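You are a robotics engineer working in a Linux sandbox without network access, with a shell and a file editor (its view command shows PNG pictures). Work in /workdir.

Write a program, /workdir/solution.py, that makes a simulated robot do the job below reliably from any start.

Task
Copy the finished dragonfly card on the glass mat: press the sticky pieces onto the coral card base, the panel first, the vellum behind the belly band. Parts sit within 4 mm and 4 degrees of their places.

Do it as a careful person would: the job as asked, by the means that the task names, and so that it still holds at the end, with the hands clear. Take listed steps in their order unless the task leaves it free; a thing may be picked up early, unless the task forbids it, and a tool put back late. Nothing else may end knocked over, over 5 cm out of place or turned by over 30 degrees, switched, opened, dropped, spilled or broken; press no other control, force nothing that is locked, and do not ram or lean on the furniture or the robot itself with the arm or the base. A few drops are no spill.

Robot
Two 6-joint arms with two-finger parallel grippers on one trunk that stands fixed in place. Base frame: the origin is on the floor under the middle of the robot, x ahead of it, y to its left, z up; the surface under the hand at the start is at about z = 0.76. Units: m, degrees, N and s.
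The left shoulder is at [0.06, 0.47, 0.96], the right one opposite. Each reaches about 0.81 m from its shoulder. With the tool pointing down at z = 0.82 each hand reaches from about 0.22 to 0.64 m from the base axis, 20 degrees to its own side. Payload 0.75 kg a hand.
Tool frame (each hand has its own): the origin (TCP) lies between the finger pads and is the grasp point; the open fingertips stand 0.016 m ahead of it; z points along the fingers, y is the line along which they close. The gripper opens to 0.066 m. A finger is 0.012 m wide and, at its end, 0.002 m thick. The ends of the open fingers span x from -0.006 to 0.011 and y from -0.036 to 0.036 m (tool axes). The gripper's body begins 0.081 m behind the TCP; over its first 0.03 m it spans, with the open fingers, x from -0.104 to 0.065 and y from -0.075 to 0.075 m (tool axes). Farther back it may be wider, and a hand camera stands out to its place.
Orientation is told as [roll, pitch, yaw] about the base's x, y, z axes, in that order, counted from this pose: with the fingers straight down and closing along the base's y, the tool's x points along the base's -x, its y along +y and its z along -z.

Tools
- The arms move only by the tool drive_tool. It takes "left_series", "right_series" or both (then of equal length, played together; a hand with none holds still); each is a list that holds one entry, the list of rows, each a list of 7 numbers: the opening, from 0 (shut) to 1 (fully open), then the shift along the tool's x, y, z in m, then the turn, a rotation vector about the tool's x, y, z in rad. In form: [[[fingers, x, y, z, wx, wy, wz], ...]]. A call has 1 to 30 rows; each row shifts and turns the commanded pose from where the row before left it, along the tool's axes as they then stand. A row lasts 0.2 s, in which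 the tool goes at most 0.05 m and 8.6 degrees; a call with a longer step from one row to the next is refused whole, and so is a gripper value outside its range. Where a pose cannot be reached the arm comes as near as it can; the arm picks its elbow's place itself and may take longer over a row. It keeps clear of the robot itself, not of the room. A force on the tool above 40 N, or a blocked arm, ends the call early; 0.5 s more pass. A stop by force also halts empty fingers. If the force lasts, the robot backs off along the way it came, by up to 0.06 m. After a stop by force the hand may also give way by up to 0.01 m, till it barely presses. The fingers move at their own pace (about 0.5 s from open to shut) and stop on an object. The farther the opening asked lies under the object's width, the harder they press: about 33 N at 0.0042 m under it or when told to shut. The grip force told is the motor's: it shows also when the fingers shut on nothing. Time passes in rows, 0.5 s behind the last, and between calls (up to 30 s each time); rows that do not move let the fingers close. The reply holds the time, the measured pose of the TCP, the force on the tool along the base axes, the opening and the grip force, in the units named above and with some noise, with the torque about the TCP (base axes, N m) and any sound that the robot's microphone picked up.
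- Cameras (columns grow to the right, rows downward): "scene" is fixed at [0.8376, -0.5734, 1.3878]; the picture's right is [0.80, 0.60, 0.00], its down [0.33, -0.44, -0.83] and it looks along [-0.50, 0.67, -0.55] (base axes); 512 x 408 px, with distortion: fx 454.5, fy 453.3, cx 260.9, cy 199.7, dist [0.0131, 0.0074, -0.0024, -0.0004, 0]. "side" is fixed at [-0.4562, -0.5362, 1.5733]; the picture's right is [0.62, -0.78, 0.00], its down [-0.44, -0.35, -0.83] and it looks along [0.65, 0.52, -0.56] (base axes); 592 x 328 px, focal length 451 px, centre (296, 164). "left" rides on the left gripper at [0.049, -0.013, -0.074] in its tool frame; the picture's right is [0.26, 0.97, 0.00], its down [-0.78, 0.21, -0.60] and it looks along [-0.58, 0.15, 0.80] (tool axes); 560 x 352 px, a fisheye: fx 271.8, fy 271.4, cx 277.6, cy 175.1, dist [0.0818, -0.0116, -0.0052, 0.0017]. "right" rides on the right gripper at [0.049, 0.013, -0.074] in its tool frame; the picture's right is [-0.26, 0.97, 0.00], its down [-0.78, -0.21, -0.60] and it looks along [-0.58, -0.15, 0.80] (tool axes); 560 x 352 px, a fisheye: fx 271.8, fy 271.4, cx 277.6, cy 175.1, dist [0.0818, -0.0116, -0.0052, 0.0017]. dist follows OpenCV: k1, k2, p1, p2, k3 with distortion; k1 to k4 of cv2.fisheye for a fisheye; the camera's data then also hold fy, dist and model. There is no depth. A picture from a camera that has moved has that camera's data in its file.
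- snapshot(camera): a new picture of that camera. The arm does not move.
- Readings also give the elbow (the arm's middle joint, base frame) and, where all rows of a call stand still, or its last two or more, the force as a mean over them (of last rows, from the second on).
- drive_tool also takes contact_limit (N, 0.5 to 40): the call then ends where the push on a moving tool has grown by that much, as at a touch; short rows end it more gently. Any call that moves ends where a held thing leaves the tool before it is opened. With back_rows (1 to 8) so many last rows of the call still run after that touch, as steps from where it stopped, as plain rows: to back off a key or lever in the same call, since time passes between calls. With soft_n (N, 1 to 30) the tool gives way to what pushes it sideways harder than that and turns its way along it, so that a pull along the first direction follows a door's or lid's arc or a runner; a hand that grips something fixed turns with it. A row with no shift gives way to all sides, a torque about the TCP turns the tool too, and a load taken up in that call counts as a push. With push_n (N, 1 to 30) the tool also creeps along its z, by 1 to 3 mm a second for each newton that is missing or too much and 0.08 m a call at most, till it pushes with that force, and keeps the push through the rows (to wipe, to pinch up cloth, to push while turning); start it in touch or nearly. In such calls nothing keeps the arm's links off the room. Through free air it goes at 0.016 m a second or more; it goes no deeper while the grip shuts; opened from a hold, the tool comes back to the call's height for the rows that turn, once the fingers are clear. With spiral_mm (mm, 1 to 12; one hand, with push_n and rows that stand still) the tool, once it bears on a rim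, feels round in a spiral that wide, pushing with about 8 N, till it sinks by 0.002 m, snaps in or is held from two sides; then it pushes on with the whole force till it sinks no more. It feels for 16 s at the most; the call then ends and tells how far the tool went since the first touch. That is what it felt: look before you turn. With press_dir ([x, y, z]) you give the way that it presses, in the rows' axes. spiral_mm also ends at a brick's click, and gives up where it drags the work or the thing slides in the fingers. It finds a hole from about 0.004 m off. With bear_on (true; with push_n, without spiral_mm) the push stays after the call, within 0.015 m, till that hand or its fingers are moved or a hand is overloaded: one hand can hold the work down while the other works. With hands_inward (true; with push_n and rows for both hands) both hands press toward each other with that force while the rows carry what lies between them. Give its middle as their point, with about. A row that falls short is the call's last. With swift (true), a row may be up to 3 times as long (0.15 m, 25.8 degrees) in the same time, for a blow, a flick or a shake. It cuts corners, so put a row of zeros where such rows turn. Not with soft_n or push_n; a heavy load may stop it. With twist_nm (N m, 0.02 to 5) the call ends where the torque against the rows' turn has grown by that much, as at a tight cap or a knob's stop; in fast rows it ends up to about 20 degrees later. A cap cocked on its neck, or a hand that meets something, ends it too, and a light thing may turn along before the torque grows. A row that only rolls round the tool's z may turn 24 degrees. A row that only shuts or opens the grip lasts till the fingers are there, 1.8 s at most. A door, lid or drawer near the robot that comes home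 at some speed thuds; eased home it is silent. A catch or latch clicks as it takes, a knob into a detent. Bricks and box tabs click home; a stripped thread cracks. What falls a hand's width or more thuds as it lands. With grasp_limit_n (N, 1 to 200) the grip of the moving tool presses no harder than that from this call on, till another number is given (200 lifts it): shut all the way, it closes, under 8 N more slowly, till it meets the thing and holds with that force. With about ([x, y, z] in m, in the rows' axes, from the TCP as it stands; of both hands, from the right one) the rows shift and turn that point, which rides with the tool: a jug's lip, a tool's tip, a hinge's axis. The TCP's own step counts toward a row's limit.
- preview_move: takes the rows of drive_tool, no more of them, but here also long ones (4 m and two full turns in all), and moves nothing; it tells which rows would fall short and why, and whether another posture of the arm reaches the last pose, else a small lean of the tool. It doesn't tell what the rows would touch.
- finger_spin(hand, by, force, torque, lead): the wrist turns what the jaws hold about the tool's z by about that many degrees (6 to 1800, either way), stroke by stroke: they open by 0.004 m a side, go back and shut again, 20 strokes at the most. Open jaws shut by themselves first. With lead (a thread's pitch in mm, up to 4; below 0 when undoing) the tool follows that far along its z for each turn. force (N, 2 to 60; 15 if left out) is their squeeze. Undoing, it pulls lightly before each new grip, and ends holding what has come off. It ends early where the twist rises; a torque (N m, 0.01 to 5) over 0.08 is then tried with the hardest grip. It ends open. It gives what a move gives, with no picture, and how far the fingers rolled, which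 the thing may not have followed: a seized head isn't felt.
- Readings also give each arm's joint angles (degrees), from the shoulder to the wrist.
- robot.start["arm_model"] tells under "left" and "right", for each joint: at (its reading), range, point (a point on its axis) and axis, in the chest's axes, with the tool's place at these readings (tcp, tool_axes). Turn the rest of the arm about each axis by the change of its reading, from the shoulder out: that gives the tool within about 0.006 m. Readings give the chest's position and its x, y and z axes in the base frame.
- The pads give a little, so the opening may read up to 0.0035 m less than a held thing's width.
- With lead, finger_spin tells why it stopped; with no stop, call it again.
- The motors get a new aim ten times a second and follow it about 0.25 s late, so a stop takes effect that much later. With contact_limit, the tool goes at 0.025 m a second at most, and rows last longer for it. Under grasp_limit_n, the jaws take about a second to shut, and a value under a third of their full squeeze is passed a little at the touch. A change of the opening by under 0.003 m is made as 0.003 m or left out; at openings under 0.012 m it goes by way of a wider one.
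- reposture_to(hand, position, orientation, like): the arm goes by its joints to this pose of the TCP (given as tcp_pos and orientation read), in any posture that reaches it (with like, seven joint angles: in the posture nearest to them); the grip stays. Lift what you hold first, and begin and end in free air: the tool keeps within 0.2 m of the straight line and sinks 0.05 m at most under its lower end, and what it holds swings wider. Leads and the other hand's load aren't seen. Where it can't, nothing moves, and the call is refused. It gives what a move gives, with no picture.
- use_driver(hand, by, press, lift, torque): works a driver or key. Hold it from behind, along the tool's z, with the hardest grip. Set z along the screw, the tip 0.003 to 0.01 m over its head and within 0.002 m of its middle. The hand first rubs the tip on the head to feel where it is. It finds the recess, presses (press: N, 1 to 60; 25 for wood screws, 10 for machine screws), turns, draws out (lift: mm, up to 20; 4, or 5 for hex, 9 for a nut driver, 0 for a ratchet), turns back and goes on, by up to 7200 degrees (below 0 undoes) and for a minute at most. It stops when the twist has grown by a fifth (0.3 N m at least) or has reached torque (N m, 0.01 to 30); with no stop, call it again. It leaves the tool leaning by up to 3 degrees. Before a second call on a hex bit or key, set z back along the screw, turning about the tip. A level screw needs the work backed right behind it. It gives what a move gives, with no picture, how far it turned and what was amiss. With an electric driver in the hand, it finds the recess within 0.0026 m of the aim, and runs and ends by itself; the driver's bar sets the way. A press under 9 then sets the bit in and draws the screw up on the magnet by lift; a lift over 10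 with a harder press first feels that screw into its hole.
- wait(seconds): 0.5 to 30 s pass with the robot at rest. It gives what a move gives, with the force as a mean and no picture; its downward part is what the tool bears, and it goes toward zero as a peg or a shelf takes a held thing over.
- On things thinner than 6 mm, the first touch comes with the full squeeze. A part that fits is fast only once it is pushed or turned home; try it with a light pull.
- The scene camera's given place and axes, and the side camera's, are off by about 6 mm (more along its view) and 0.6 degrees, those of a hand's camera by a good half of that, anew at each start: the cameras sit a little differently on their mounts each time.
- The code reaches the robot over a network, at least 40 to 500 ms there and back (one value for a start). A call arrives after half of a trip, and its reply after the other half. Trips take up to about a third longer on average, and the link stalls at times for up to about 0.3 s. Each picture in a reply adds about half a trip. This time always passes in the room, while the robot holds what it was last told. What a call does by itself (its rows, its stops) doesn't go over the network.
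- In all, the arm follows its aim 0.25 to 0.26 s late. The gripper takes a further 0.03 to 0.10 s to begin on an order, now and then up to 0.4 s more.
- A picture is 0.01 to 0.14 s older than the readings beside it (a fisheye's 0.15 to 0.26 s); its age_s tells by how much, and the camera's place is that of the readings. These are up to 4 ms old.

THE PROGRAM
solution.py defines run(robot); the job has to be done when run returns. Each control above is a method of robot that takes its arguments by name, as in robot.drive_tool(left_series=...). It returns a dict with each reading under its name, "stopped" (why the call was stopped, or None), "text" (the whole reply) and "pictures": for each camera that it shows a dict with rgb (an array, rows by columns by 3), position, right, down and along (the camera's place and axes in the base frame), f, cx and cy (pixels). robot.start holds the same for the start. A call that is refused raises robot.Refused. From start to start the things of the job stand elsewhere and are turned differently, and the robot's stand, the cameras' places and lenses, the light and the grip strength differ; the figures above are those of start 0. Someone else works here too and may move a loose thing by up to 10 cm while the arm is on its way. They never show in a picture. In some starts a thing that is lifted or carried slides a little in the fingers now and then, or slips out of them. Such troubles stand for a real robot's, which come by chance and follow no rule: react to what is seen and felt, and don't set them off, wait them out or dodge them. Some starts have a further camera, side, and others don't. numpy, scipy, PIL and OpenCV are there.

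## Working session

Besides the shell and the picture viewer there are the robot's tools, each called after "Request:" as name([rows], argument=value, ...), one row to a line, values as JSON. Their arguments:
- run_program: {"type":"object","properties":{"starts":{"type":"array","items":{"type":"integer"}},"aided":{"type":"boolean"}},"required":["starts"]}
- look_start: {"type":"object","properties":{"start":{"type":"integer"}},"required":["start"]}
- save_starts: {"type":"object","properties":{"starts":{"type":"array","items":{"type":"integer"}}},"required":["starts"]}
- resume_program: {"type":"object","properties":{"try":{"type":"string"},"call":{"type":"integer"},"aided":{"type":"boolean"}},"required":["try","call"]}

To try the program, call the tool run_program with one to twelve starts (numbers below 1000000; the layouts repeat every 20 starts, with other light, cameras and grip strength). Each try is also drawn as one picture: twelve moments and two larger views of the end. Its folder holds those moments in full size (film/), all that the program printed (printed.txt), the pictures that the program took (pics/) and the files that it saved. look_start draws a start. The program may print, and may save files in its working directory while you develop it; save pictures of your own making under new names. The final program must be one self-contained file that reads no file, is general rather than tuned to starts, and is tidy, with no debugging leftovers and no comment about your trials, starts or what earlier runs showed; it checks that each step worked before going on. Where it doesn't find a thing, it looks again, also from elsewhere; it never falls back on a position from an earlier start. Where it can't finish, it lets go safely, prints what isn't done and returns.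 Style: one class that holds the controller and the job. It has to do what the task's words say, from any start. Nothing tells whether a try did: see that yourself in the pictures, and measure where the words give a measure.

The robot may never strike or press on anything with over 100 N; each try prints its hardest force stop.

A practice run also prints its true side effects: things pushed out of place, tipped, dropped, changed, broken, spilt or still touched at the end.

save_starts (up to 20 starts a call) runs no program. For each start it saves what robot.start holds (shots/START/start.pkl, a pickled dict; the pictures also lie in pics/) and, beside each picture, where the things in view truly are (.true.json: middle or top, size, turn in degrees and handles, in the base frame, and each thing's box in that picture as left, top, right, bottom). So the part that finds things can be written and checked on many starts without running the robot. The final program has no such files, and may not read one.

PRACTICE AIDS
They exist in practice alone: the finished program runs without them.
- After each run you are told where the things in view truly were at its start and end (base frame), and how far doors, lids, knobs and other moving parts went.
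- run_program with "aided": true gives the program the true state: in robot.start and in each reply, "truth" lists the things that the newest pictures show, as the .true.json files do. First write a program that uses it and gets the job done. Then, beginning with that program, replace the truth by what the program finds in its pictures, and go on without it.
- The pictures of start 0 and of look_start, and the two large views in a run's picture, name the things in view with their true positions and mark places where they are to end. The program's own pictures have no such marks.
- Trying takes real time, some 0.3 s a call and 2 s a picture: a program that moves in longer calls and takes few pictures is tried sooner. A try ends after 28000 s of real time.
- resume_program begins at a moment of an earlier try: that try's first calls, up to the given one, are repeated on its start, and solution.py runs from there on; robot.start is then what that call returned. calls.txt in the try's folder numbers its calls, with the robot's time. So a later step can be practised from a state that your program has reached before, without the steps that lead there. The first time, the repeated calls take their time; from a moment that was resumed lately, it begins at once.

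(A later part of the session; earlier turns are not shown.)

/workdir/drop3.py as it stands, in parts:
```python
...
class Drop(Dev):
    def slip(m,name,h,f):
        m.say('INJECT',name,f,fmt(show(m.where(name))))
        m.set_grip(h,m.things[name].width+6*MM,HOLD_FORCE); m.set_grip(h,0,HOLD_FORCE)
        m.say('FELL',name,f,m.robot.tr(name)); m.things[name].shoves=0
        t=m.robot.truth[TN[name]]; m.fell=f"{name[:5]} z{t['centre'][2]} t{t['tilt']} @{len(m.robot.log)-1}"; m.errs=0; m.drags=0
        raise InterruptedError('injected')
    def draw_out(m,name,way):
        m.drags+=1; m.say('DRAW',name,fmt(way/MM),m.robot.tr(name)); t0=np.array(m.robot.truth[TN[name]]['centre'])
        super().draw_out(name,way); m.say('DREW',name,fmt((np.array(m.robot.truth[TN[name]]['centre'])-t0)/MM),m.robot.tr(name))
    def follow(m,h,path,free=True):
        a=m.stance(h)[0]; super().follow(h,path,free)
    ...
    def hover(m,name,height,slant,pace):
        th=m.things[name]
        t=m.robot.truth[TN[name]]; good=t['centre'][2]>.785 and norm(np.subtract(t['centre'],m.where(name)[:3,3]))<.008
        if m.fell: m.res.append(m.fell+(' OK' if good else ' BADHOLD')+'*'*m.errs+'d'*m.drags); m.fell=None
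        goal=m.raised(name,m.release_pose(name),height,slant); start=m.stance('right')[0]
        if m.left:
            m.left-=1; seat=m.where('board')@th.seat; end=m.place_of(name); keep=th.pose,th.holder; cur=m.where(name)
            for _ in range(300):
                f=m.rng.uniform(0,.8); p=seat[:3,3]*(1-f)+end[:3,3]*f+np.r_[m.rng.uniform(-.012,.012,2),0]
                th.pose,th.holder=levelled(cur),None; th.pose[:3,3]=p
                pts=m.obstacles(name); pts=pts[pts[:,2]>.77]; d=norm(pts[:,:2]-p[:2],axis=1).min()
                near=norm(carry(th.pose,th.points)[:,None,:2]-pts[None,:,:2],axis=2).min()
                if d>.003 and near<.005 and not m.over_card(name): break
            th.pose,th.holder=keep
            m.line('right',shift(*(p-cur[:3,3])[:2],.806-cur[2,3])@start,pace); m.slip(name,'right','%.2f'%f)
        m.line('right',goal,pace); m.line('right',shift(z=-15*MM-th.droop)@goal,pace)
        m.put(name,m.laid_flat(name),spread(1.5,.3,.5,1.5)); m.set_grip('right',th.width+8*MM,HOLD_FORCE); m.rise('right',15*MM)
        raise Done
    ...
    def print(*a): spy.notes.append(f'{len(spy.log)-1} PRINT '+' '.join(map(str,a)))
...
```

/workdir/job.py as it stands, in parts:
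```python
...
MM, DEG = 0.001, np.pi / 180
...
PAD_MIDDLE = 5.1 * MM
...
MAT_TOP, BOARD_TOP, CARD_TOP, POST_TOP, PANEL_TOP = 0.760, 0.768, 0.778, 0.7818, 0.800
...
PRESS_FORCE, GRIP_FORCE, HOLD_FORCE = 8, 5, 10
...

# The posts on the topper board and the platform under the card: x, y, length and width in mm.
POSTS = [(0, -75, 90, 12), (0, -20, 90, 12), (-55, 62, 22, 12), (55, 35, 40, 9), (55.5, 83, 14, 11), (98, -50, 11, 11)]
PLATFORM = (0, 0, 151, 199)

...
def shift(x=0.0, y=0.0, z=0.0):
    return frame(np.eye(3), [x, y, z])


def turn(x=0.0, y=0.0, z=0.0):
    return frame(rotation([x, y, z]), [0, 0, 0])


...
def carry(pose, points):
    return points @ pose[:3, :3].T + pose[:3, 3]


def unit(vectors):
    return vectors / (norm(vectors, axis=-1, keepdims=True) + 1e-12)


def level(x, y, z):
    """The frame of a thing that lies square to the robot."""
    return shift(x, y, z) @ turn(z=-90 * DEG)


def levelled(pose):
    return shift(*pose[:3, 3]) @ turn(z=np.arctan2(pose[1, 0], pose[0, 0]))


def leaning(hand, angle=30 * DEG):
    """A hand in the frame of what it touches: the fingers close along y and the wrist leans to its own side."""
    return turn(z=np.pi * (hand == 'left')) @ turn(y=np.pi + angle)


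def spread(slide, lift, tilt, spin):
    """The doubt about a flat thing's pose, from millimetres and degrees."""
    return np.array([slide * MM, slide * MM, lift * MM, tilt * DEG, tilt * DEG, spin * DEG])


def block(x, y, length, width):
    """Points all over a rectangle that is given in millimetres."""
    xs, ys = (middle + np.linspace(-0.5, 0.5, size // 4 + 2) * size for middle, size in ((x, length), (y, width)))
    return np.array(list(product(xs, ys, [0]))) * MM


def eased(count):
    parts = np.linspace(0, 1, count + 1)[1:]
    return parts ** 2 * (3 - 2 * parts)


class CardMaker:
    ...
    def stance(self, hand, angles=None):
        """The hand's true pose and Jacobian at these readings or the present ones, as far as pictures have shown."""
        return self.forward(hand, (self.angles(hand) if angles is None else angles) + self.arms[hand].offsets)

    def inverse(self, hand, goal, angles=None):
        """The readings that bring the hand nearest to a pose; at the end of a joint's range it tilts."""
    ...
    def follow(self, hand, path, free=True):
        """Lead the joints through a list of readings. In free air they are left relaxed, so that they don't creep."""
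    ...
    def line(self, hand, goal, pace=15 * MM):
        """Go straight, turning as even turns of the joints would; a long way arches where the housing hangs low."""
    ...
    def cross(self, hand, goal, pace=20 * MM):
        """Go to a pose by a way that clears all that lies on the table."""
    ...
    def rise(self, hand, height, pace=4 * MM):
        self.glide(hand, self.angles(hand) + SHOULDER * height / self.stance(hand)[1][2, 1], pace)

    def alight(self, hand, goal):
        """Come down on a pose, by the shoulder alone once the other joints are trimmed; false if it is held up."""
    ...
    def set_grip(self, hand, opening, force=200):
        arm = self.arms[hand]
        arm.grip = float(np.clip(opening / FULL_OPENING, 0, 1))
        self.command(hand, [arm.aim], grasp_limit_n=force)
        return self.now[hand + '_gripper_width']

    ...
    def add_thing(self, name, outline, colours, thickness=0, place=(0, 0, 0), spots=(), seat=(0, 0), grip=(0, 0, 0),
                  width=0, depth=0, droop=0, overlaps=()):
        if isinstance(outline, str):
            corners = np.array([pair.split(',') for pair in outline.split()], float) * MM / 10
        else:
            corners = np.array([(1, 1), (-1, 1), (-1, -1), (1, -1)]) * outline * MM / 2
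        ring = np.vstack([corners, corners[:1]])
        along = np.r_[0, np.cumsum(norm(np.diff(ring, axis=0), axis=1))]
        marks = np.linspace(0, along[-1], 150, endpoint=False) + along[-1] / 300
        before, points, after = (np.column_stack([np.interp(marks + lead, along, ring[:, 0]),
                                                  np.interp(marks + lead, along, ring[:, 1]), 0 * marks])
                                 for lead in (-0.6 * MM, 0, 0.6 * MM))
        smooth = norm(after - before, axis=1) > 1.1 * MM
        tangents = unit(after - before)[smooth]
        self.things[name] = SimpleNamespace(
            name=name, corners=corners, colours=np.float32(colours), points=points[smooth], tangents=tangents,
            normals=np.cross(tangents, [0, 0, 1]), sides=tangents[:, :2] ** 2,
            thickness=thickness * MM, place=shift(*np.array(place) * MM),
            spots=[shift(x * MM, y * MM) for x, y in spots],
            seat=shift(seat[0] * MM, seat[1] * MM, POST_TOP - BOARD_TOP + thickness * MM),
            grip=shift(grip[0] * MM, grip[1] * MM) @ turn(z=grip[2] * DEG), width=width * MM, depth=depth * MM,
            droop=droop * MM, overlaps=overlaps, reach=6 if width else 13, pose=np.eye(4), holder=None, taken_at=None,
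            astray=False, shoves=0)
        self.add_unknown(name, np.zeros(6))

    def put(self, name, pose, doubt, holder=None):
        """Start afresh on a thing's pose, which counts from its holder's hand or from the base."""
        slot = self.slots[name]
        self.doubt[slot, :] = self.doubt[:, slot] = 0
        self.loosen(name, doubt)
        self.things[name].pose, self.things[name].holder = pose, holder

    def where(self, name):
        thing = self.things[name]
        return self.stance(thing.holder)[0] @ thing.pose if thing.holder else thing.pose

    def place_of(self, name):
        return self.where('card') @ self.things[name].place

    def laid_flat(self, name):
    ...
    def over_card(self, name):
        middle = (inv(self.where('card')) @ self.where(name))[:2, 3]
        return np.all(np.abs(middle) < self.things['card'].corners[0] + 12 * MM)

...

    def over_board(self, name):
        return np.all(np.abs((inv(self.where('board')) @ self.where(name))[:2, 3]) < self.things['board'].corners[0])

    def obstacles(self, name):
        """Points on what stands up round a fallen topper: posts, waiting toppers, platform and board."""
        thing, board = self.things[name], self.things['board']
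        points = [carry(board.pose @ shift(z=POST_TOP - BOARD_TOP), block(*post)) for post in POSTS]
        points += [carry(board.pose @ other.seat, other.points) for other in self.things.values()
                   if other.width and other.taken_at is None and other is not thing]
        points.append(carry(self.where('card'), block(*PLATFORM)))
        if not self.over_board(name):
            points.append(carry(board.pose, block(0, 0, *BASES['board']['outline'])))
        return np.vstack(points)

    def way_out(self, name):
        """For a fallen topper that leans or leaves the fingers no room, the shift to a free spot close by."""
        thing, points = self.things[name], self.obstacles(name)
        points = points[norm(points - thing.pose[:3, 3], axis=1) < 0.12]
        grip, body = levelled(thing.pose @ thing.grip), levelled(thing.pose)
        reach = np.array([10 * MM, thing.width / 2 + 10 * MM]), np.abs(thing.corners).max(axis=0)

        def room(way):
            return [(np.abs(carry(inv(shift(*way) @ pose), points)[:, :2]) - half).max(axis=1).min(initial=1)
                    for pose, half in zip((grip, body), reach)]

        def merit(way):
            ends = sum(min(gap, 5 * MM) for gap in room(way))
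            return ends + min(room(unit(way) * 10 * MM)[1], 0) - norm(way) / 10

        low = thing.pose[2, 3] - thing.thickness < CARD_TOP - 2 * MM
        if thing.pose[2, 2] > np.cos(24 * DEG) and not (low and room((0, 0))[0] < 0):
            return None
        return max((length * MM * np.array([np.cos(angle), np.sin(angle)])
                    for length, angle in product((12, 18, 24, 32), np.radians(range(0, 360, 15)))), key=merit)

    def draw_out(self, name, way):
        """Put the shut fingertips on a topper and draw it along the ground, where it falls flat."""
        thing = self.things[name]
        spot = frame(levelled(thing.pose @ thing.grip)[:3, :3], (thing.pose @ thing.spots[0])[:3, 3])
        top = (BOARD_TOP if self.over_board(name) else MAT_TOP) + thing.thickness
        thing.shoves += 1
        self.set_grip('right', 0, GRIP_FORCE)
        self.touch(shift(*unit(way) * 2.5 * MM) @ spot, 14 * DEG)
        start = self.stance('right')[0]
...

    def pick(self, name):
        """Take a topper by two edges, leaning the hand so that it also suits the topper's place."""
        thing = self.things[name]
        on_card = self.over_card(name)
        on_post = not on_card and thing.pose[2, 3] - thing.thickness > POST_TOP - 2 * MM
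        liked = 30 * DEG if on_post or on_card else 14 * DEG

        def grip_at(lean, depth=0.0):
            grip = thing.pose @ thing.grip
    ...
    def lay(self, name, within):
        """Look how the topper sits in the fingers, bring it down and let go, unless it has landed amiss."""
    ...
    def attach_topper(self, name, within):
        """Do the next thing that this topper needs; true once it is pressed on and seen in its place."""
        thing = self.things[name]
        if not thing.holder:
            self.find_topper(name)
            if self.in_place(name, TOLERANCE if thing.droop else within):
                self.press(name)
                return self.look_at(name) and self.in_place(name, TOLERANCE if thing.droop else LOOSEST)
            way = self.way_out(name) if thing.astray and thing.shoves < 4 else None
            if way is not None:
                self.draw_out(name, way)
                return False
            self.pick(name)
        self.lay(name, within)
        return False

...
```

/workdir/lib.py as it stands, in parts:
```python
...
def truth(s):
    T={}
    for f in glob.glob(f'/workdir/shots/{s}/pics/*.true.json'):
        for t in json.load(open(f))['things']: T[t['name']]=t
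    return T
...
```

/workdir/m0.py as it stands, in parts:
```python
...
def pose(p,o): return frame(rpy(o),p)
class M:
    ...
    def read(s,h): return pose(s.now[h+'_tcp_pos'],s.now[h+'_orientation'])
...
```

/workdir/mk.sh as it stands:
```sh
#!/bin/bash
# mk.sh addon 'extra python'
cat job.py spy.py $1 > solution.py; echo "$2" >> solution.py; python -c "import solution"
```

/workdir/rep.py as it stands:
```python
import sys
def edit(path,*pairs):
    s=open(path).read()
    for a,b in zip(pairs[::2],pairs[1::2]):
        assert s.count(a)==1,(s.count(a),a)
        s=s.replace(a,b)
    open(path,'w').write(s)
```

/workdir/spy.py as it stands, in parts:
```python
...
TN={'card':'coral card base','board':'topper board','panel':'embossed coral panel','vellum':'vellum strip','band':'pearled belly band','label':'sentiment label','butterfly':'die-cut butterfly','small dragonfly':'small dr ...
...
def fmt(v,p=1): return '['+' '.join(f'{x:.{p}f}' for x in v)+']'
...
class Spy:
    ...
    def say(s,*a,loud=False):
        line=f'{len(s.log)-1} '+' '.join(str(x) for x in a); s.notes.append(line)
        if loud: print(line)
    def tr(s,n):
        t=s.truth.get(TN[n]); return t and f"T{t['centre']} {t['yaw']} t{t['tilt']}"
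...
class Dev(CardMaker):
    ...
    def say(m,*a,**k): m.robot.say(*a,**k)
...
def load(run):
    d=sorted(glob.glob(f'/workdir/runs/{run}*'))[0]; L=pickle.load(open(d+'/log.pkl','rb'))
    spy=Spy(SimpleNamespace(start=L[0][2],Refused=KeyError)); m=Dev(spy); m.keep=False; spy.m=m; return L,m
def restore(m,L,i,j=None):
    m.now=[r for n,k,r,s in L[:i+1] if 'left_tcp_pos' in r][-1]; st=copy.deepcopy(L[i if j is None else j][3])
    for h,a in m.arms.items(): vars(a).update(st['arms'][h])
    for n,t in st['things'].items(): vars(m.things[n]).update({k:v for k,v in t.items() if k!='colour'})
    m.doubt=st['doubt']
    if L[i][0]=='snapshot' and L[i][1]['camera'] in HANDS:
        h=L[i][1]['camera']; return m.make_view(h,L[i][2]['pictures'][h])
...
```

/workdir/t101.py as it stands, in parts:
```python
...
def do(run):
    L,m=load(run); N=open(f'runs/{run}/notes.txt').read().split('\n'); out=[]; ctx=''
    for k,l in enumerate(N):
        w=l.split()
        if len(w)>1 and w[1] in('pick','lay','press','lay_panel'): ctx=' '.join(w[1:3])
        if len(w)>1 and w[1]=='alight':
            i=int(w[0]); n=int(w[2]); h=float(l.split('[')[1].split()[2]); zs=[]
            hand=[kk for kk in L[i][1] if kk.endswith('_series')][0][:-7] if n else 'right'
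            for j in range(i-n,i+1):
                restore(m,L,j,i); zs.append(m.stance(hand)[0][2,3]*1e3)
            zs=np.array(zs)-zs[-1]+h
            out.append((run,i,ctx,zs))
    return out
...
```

```bash
cd /workdir && python - <<'EOF'
s=open('job.py').read()
a=s.index("    def over_board(self, name):"); b=s.index("    def pick(self, name):")
s=s[:a]+'''    def obstacles(self, name):
        """Points on what may stand in a fallen topper's way: posts, waiting toppers, platform and board."""
        board, card = self.things['board'], self.things['card']
        points = [carry(board.pose, board.points), carry(card.pose, card.points * PLATFORM_SCALE)]
        points += [carry(board.pose @ shift(x, y), board.points[::3] * [*size / board.corners[0] / 2, 0])
                   for x, y, size in ((*post[:2], post[2:]) for post in np.array(POSTS) * MM)]
        points += [carry(board.pose @ other.seat, other.points) for other in self.things.values()
                   if other.width and other.taken_at is None and other.name != name]
        return np.vstack(points)

    def way_out(self, name):
        """The straight push that best brings a fallen topper to a free spot: its merit, start and length."""
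        thing, points, pushes = self.things[name], self.obstacles(name), []
        body = levelled(thing.pose), np.abs(thing.corners).max(axis=0)
        jaws = levelled(thing.pose @ thing.grip), [10 * MM, thing.width / 2 + 10 * MM]

        def room(pose, half, way=(0, 0, 0)):
            return (np.abs(carry(inv(shift(*way) @ pose), points)[:, :2]) - half).max(axis=1).min()

        def ease(way):
            return min(room(*body, way), 4 * MM) + min(room(*jaws, way), 4 * MM)

        for angle, aside in product(np.radians(range(0, 360, 15)), np.array([-3, 0, 3]) * MM):
            lane = body[0] @ turn(z=angle) @ shift(y=aside)
            outline = carry(inv(lane) @ thing.pose, thing.points)
            start = lane @ shift(x=outline[np.abs(outline[:, 1]) < 8 * MM, 0].min() - 9 * MM)
            scrape = 0
            for length in np.arange(12, 61, 8) * MM:
                way = lane[:3, 0] * length
                scrape = min(scrape, room(*body, way) - min(room(*body), 0),
                             room(start @ shift(x=length / 2), [length / 2 + 10 * MM, 8 * MM]))
                pushes.append((ease(way) - ease((0, 0, 0)) + 3 * scrape - length / 20 - abs(aside) / 3, start, length))
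        return max(pushes, key=lambda push: push[0])

    def shove(self, name):
        """Push a fallen topper away from what it leans on or what keeps the fingers off; false if nothing is gained."""
        thing, board = self.things[name], self.things['board']
        merit, start, length = self.way_out(name)
        if merit < 2 * MM or self.over_card(name):
            return False
        on_board = np.all(np.abs((inv(board.pose) @ thing.pose)[:2, 3]) < board.corners[0])
        floor, way = BOARD_TOP if on_board else MAT_TOP, start[:3, 0] * length
        goal = level(*start[:2, 3], floor) @ leaning('right', 0) @ shift(x=-PAD_MIDDLE)
        self.set_grip('right', 0, GRIP_FORCE)
        self.cross('right', shift(z=15 * MM) @ goal)
        if self.alight('right', shift(z=1 * MM) @ goal):
            first, stroke = self.stance('right')[0], way + unit(way) * 5 * MM
            path = [self.inverse('right', shift(*stroke * part + [0, 0, -1.5 * MM]) @ first) for part in eased(14)]
            self.follow('right', path, free=False)
            self.line('right', shift(*-unit(way) * 3 * MM + [0, 0, 3 * MM]) @ self.stance('right')[0], 2 * MM)
            self.put(name, shift(*way[:2], floor + thing.thickness - thing.pose[2, 3]) @ levelled(thing.pose),
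                     spread(5, 3, 5, 5))
        self.rise('right', 25 * MM)
        return True

'''+s[b:]
a=s.index("def block(x, y"); b=s.index("def eased(count):")
s=s[:a]+s[b:]
open('job.py','w').write(s)
from rep import edit
edit('job.py',
"""# The posts on the topper board and the platform under the card: x, y, length and width in mm.""",
"""# The posts on the topper board: x, y, length and width in mm. The card's platform is so much larger than the card.""",
"PLATFORM = (0, 0, 151, 199)","PLATFORM_SCALE = 1.13",
"""            way = self.way_out(name) if thing.astray and thing.shoves < 4 else None
            if way is not None:
                self.draw_out(name, way)
                return False
""",
"""            # A fallen topper is shoved if it leans steeply or has just eluded the fingers, but never twice running.
            steep = thing.pose[2, 2] < np.cos(33 * DEG)
            awkward = thing.astray and thing.last_move != 'shove' and (steep or thing.last_move == 'miss')
            if awkward and self.shove(name):
                thing.last_move = 'shove'
                return False
            thing.last_move = 'miss'
""",
"""            self.pick(name)
        self.lay(name, within)""",
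"""            self.pick(name)
            thing.last_move = 'pick'
        self.lay(name, within)""",
"astray=False, shoves=0)","astray=False, last_move=None)")
edit('drop3.py',"; m.things[name].shoves=0","",
"""    def draw_out(m,name,way):
        m.drags+=1; m.say('DRAW',name,fmt(way/MM),m.robot.tr(name)); t0=np.array(m.robot.truth[TN[name]]['centre'])
        super().draw_out(name,way); m.say('DREW',name,fmt((np.array(m.robot.truth[TN[name]]['centre'])-t0)/MM),m.robot.tr(name))
""","""    def shove(m,name):
        me,st,le=m.way_out(name); m.say('DRAW',name,'%.1f'%(me/MM),fmt(st[:2,0]*le/MM),m.robot.tr(name)); t0=np.array(m.robot.truth[TN[name]]['centre'])
        r=super().shove(name); m.drags+=r; m.say('DREW',name,fmt((np.array(m.robot.truth[TN[name]]['centre'])-t0)/MM),m.robot.tr(name)); return r
""",
"pts=m.obstacles(name); pts=pts[pts[:,2]>.77];","pts=m.obstacles(name)[len(m.things['board'].points):];",
"good=t['centre'][2]>.785 and norm(np.subtract(t['centre'],m.where(name)[:3,3]))<.008","good=t['centre'][2]>.78 and norm(np.subtract(t['centre'],m.where(name)[:3,3]))<.012")
EOF
cat > t103.py <<'EOF'
exec(open('job.py').read()); exec(open('spy.py').read())
import re,os,sys,time
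tiles=[]
for d in sorted(glob.glob('runs/062*')):
    run=d[5:]; L,m=load(run); first=False
    for l in open(d+'/notes.txt'):
        w=l.split()
        if w[1]=='FELL': first=True
        if w[1]=='DRAW' and first:
            first=False; name=l.split('DRAW ')[1].split(' [')[0]; restore(m,L,int(w[0])+1); t=m.things[name]
            t0=time.time(); me,st,le=m.way_out(name); way=st[:3,0]*le; dt=time.time()-t0
            im=np.full((200,200,3),255,np.uint8); c=t.pose[:3,3]
            def px(p): return np.int32(np.c_[100-(p[:,1]-c[1])*1300,100-(p[:,0]-c[0])*1300])
            for u in px(m.obstacles(name)): cv2.circle(im,tuple(map(int,u)),1,(0,0,0),-1)
            cv2.polylines(im,[px(carry(t.pose,t.points))],True,(0,0,255),1)
            if me>2*MM:
                cv2.polylines(im,[px(carry(shift(*way)@levelled(t.pose),t.points))],True,(0,160,0),1)
                g=shift(*way)@levelled(t.pose@t.grip); h=np.array([10*MM,t.width/2+10*MM,0])
                cv2.polylines(im,[px(carry(g,h*np.array([[1,1,0],[-1,1,0],[-1,-1,0],[1,-1,0]])))],True,(255,0,0),1)
                cv2.circle(im,tuple(map(int,px(st[None,:3,3])[0])),10,(255,0,255),1)
            cv2.putText(im,f'{run[-2:]} {w[0]} t{np.degrees(np.arccos(t.pose[2,2])):.0f}/{w[-1]} m{me/MM:.0f}',(2,12),0,.4,(200,0,0)); im[-1]=im[:,-1]=128; tiles.append(im)
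print(dt,len(tiles))
while len(tiles)%7: tiles.append(tiles[0]*0)
cv2.imwrite('v/a.png',np.vstack([np.hstack(tiles[i:i+7]) for i in range(0,len(tiles),7)]))
EOF
python t103.py; awk 'length>120' job.py
```

```text
0.15611529350280762 37
```

View /workdir/v/a.png

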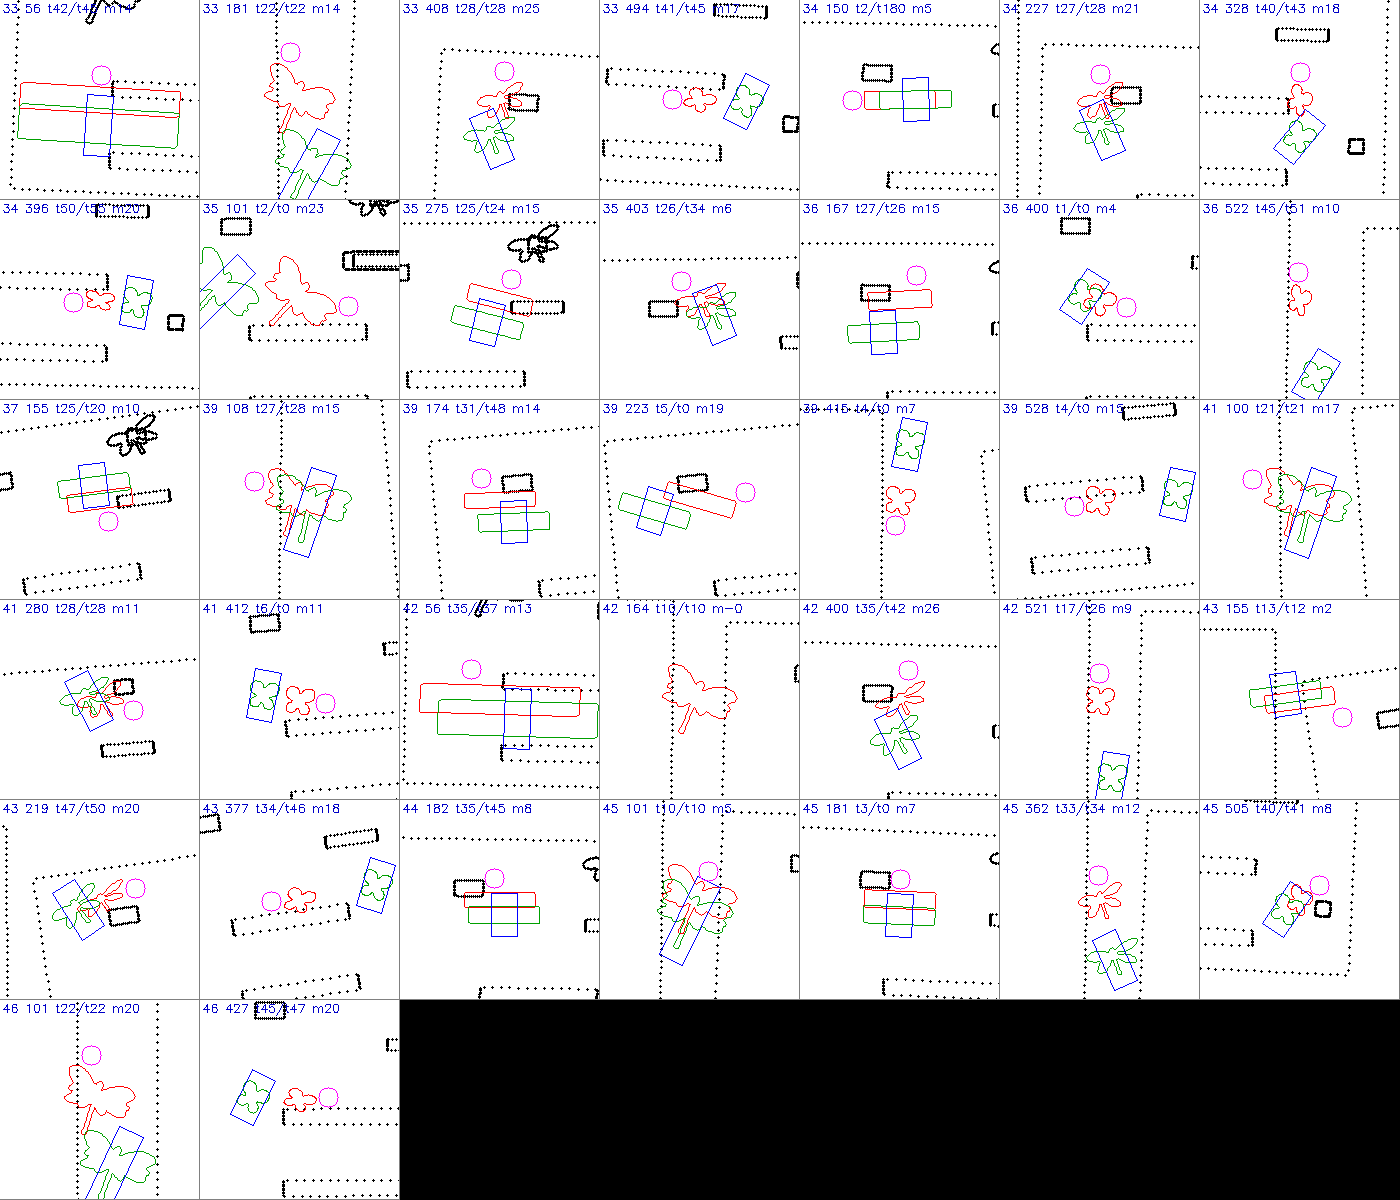

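```bash
cd /workdir && python - <<'EOF'
from rep import edit
edit('job.py',
'''    def obstacles(self, name):''',
'''    def ground_under(self, pose):
        for base, scale, height in (('card', PLATFORM_SCALE, CARD_TOP), ('board', 1, BOARD_TOP)):
            if np.all(np.abs((inv(self.where(base)) @ pose)[:2, 3]) < self.things[base].corners[0] * scale):
                return height
        return MAT_TOP

    def obstacles(self, name):''',
"""            scrape = 0
""","""            scrape = -abs(self.ground_under(start) - self.ground_under(thing.pose))
""",
"""        thing, board = self.things[name], self.things['board']
        merit, start, length = self.way_out(name)
        if merit < 2 * MM or self.over_card(name):
            return False
        on_board = np.all(np.abs((inv(board.pose) @ thing.pose)[:2, 3]) < board.corners[0])
        floor, way = BOARD_TOP if on_board else MAT_TOP, start[:3, 0] * length
""","""        thing = self.things[name]
        merit, start, length = self.way_out(name)
        floor, way = self.ground_under(thing.pose), start[:3, 0] * length
        if merit < 2 * MM or floor == CARD_TOP:
            return False
""")
EOF
python t103.py; ./mk.sh drop3.py "LIMIT=25*60; TRIES=9"
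```

```text
0.1403796672821045 37
```

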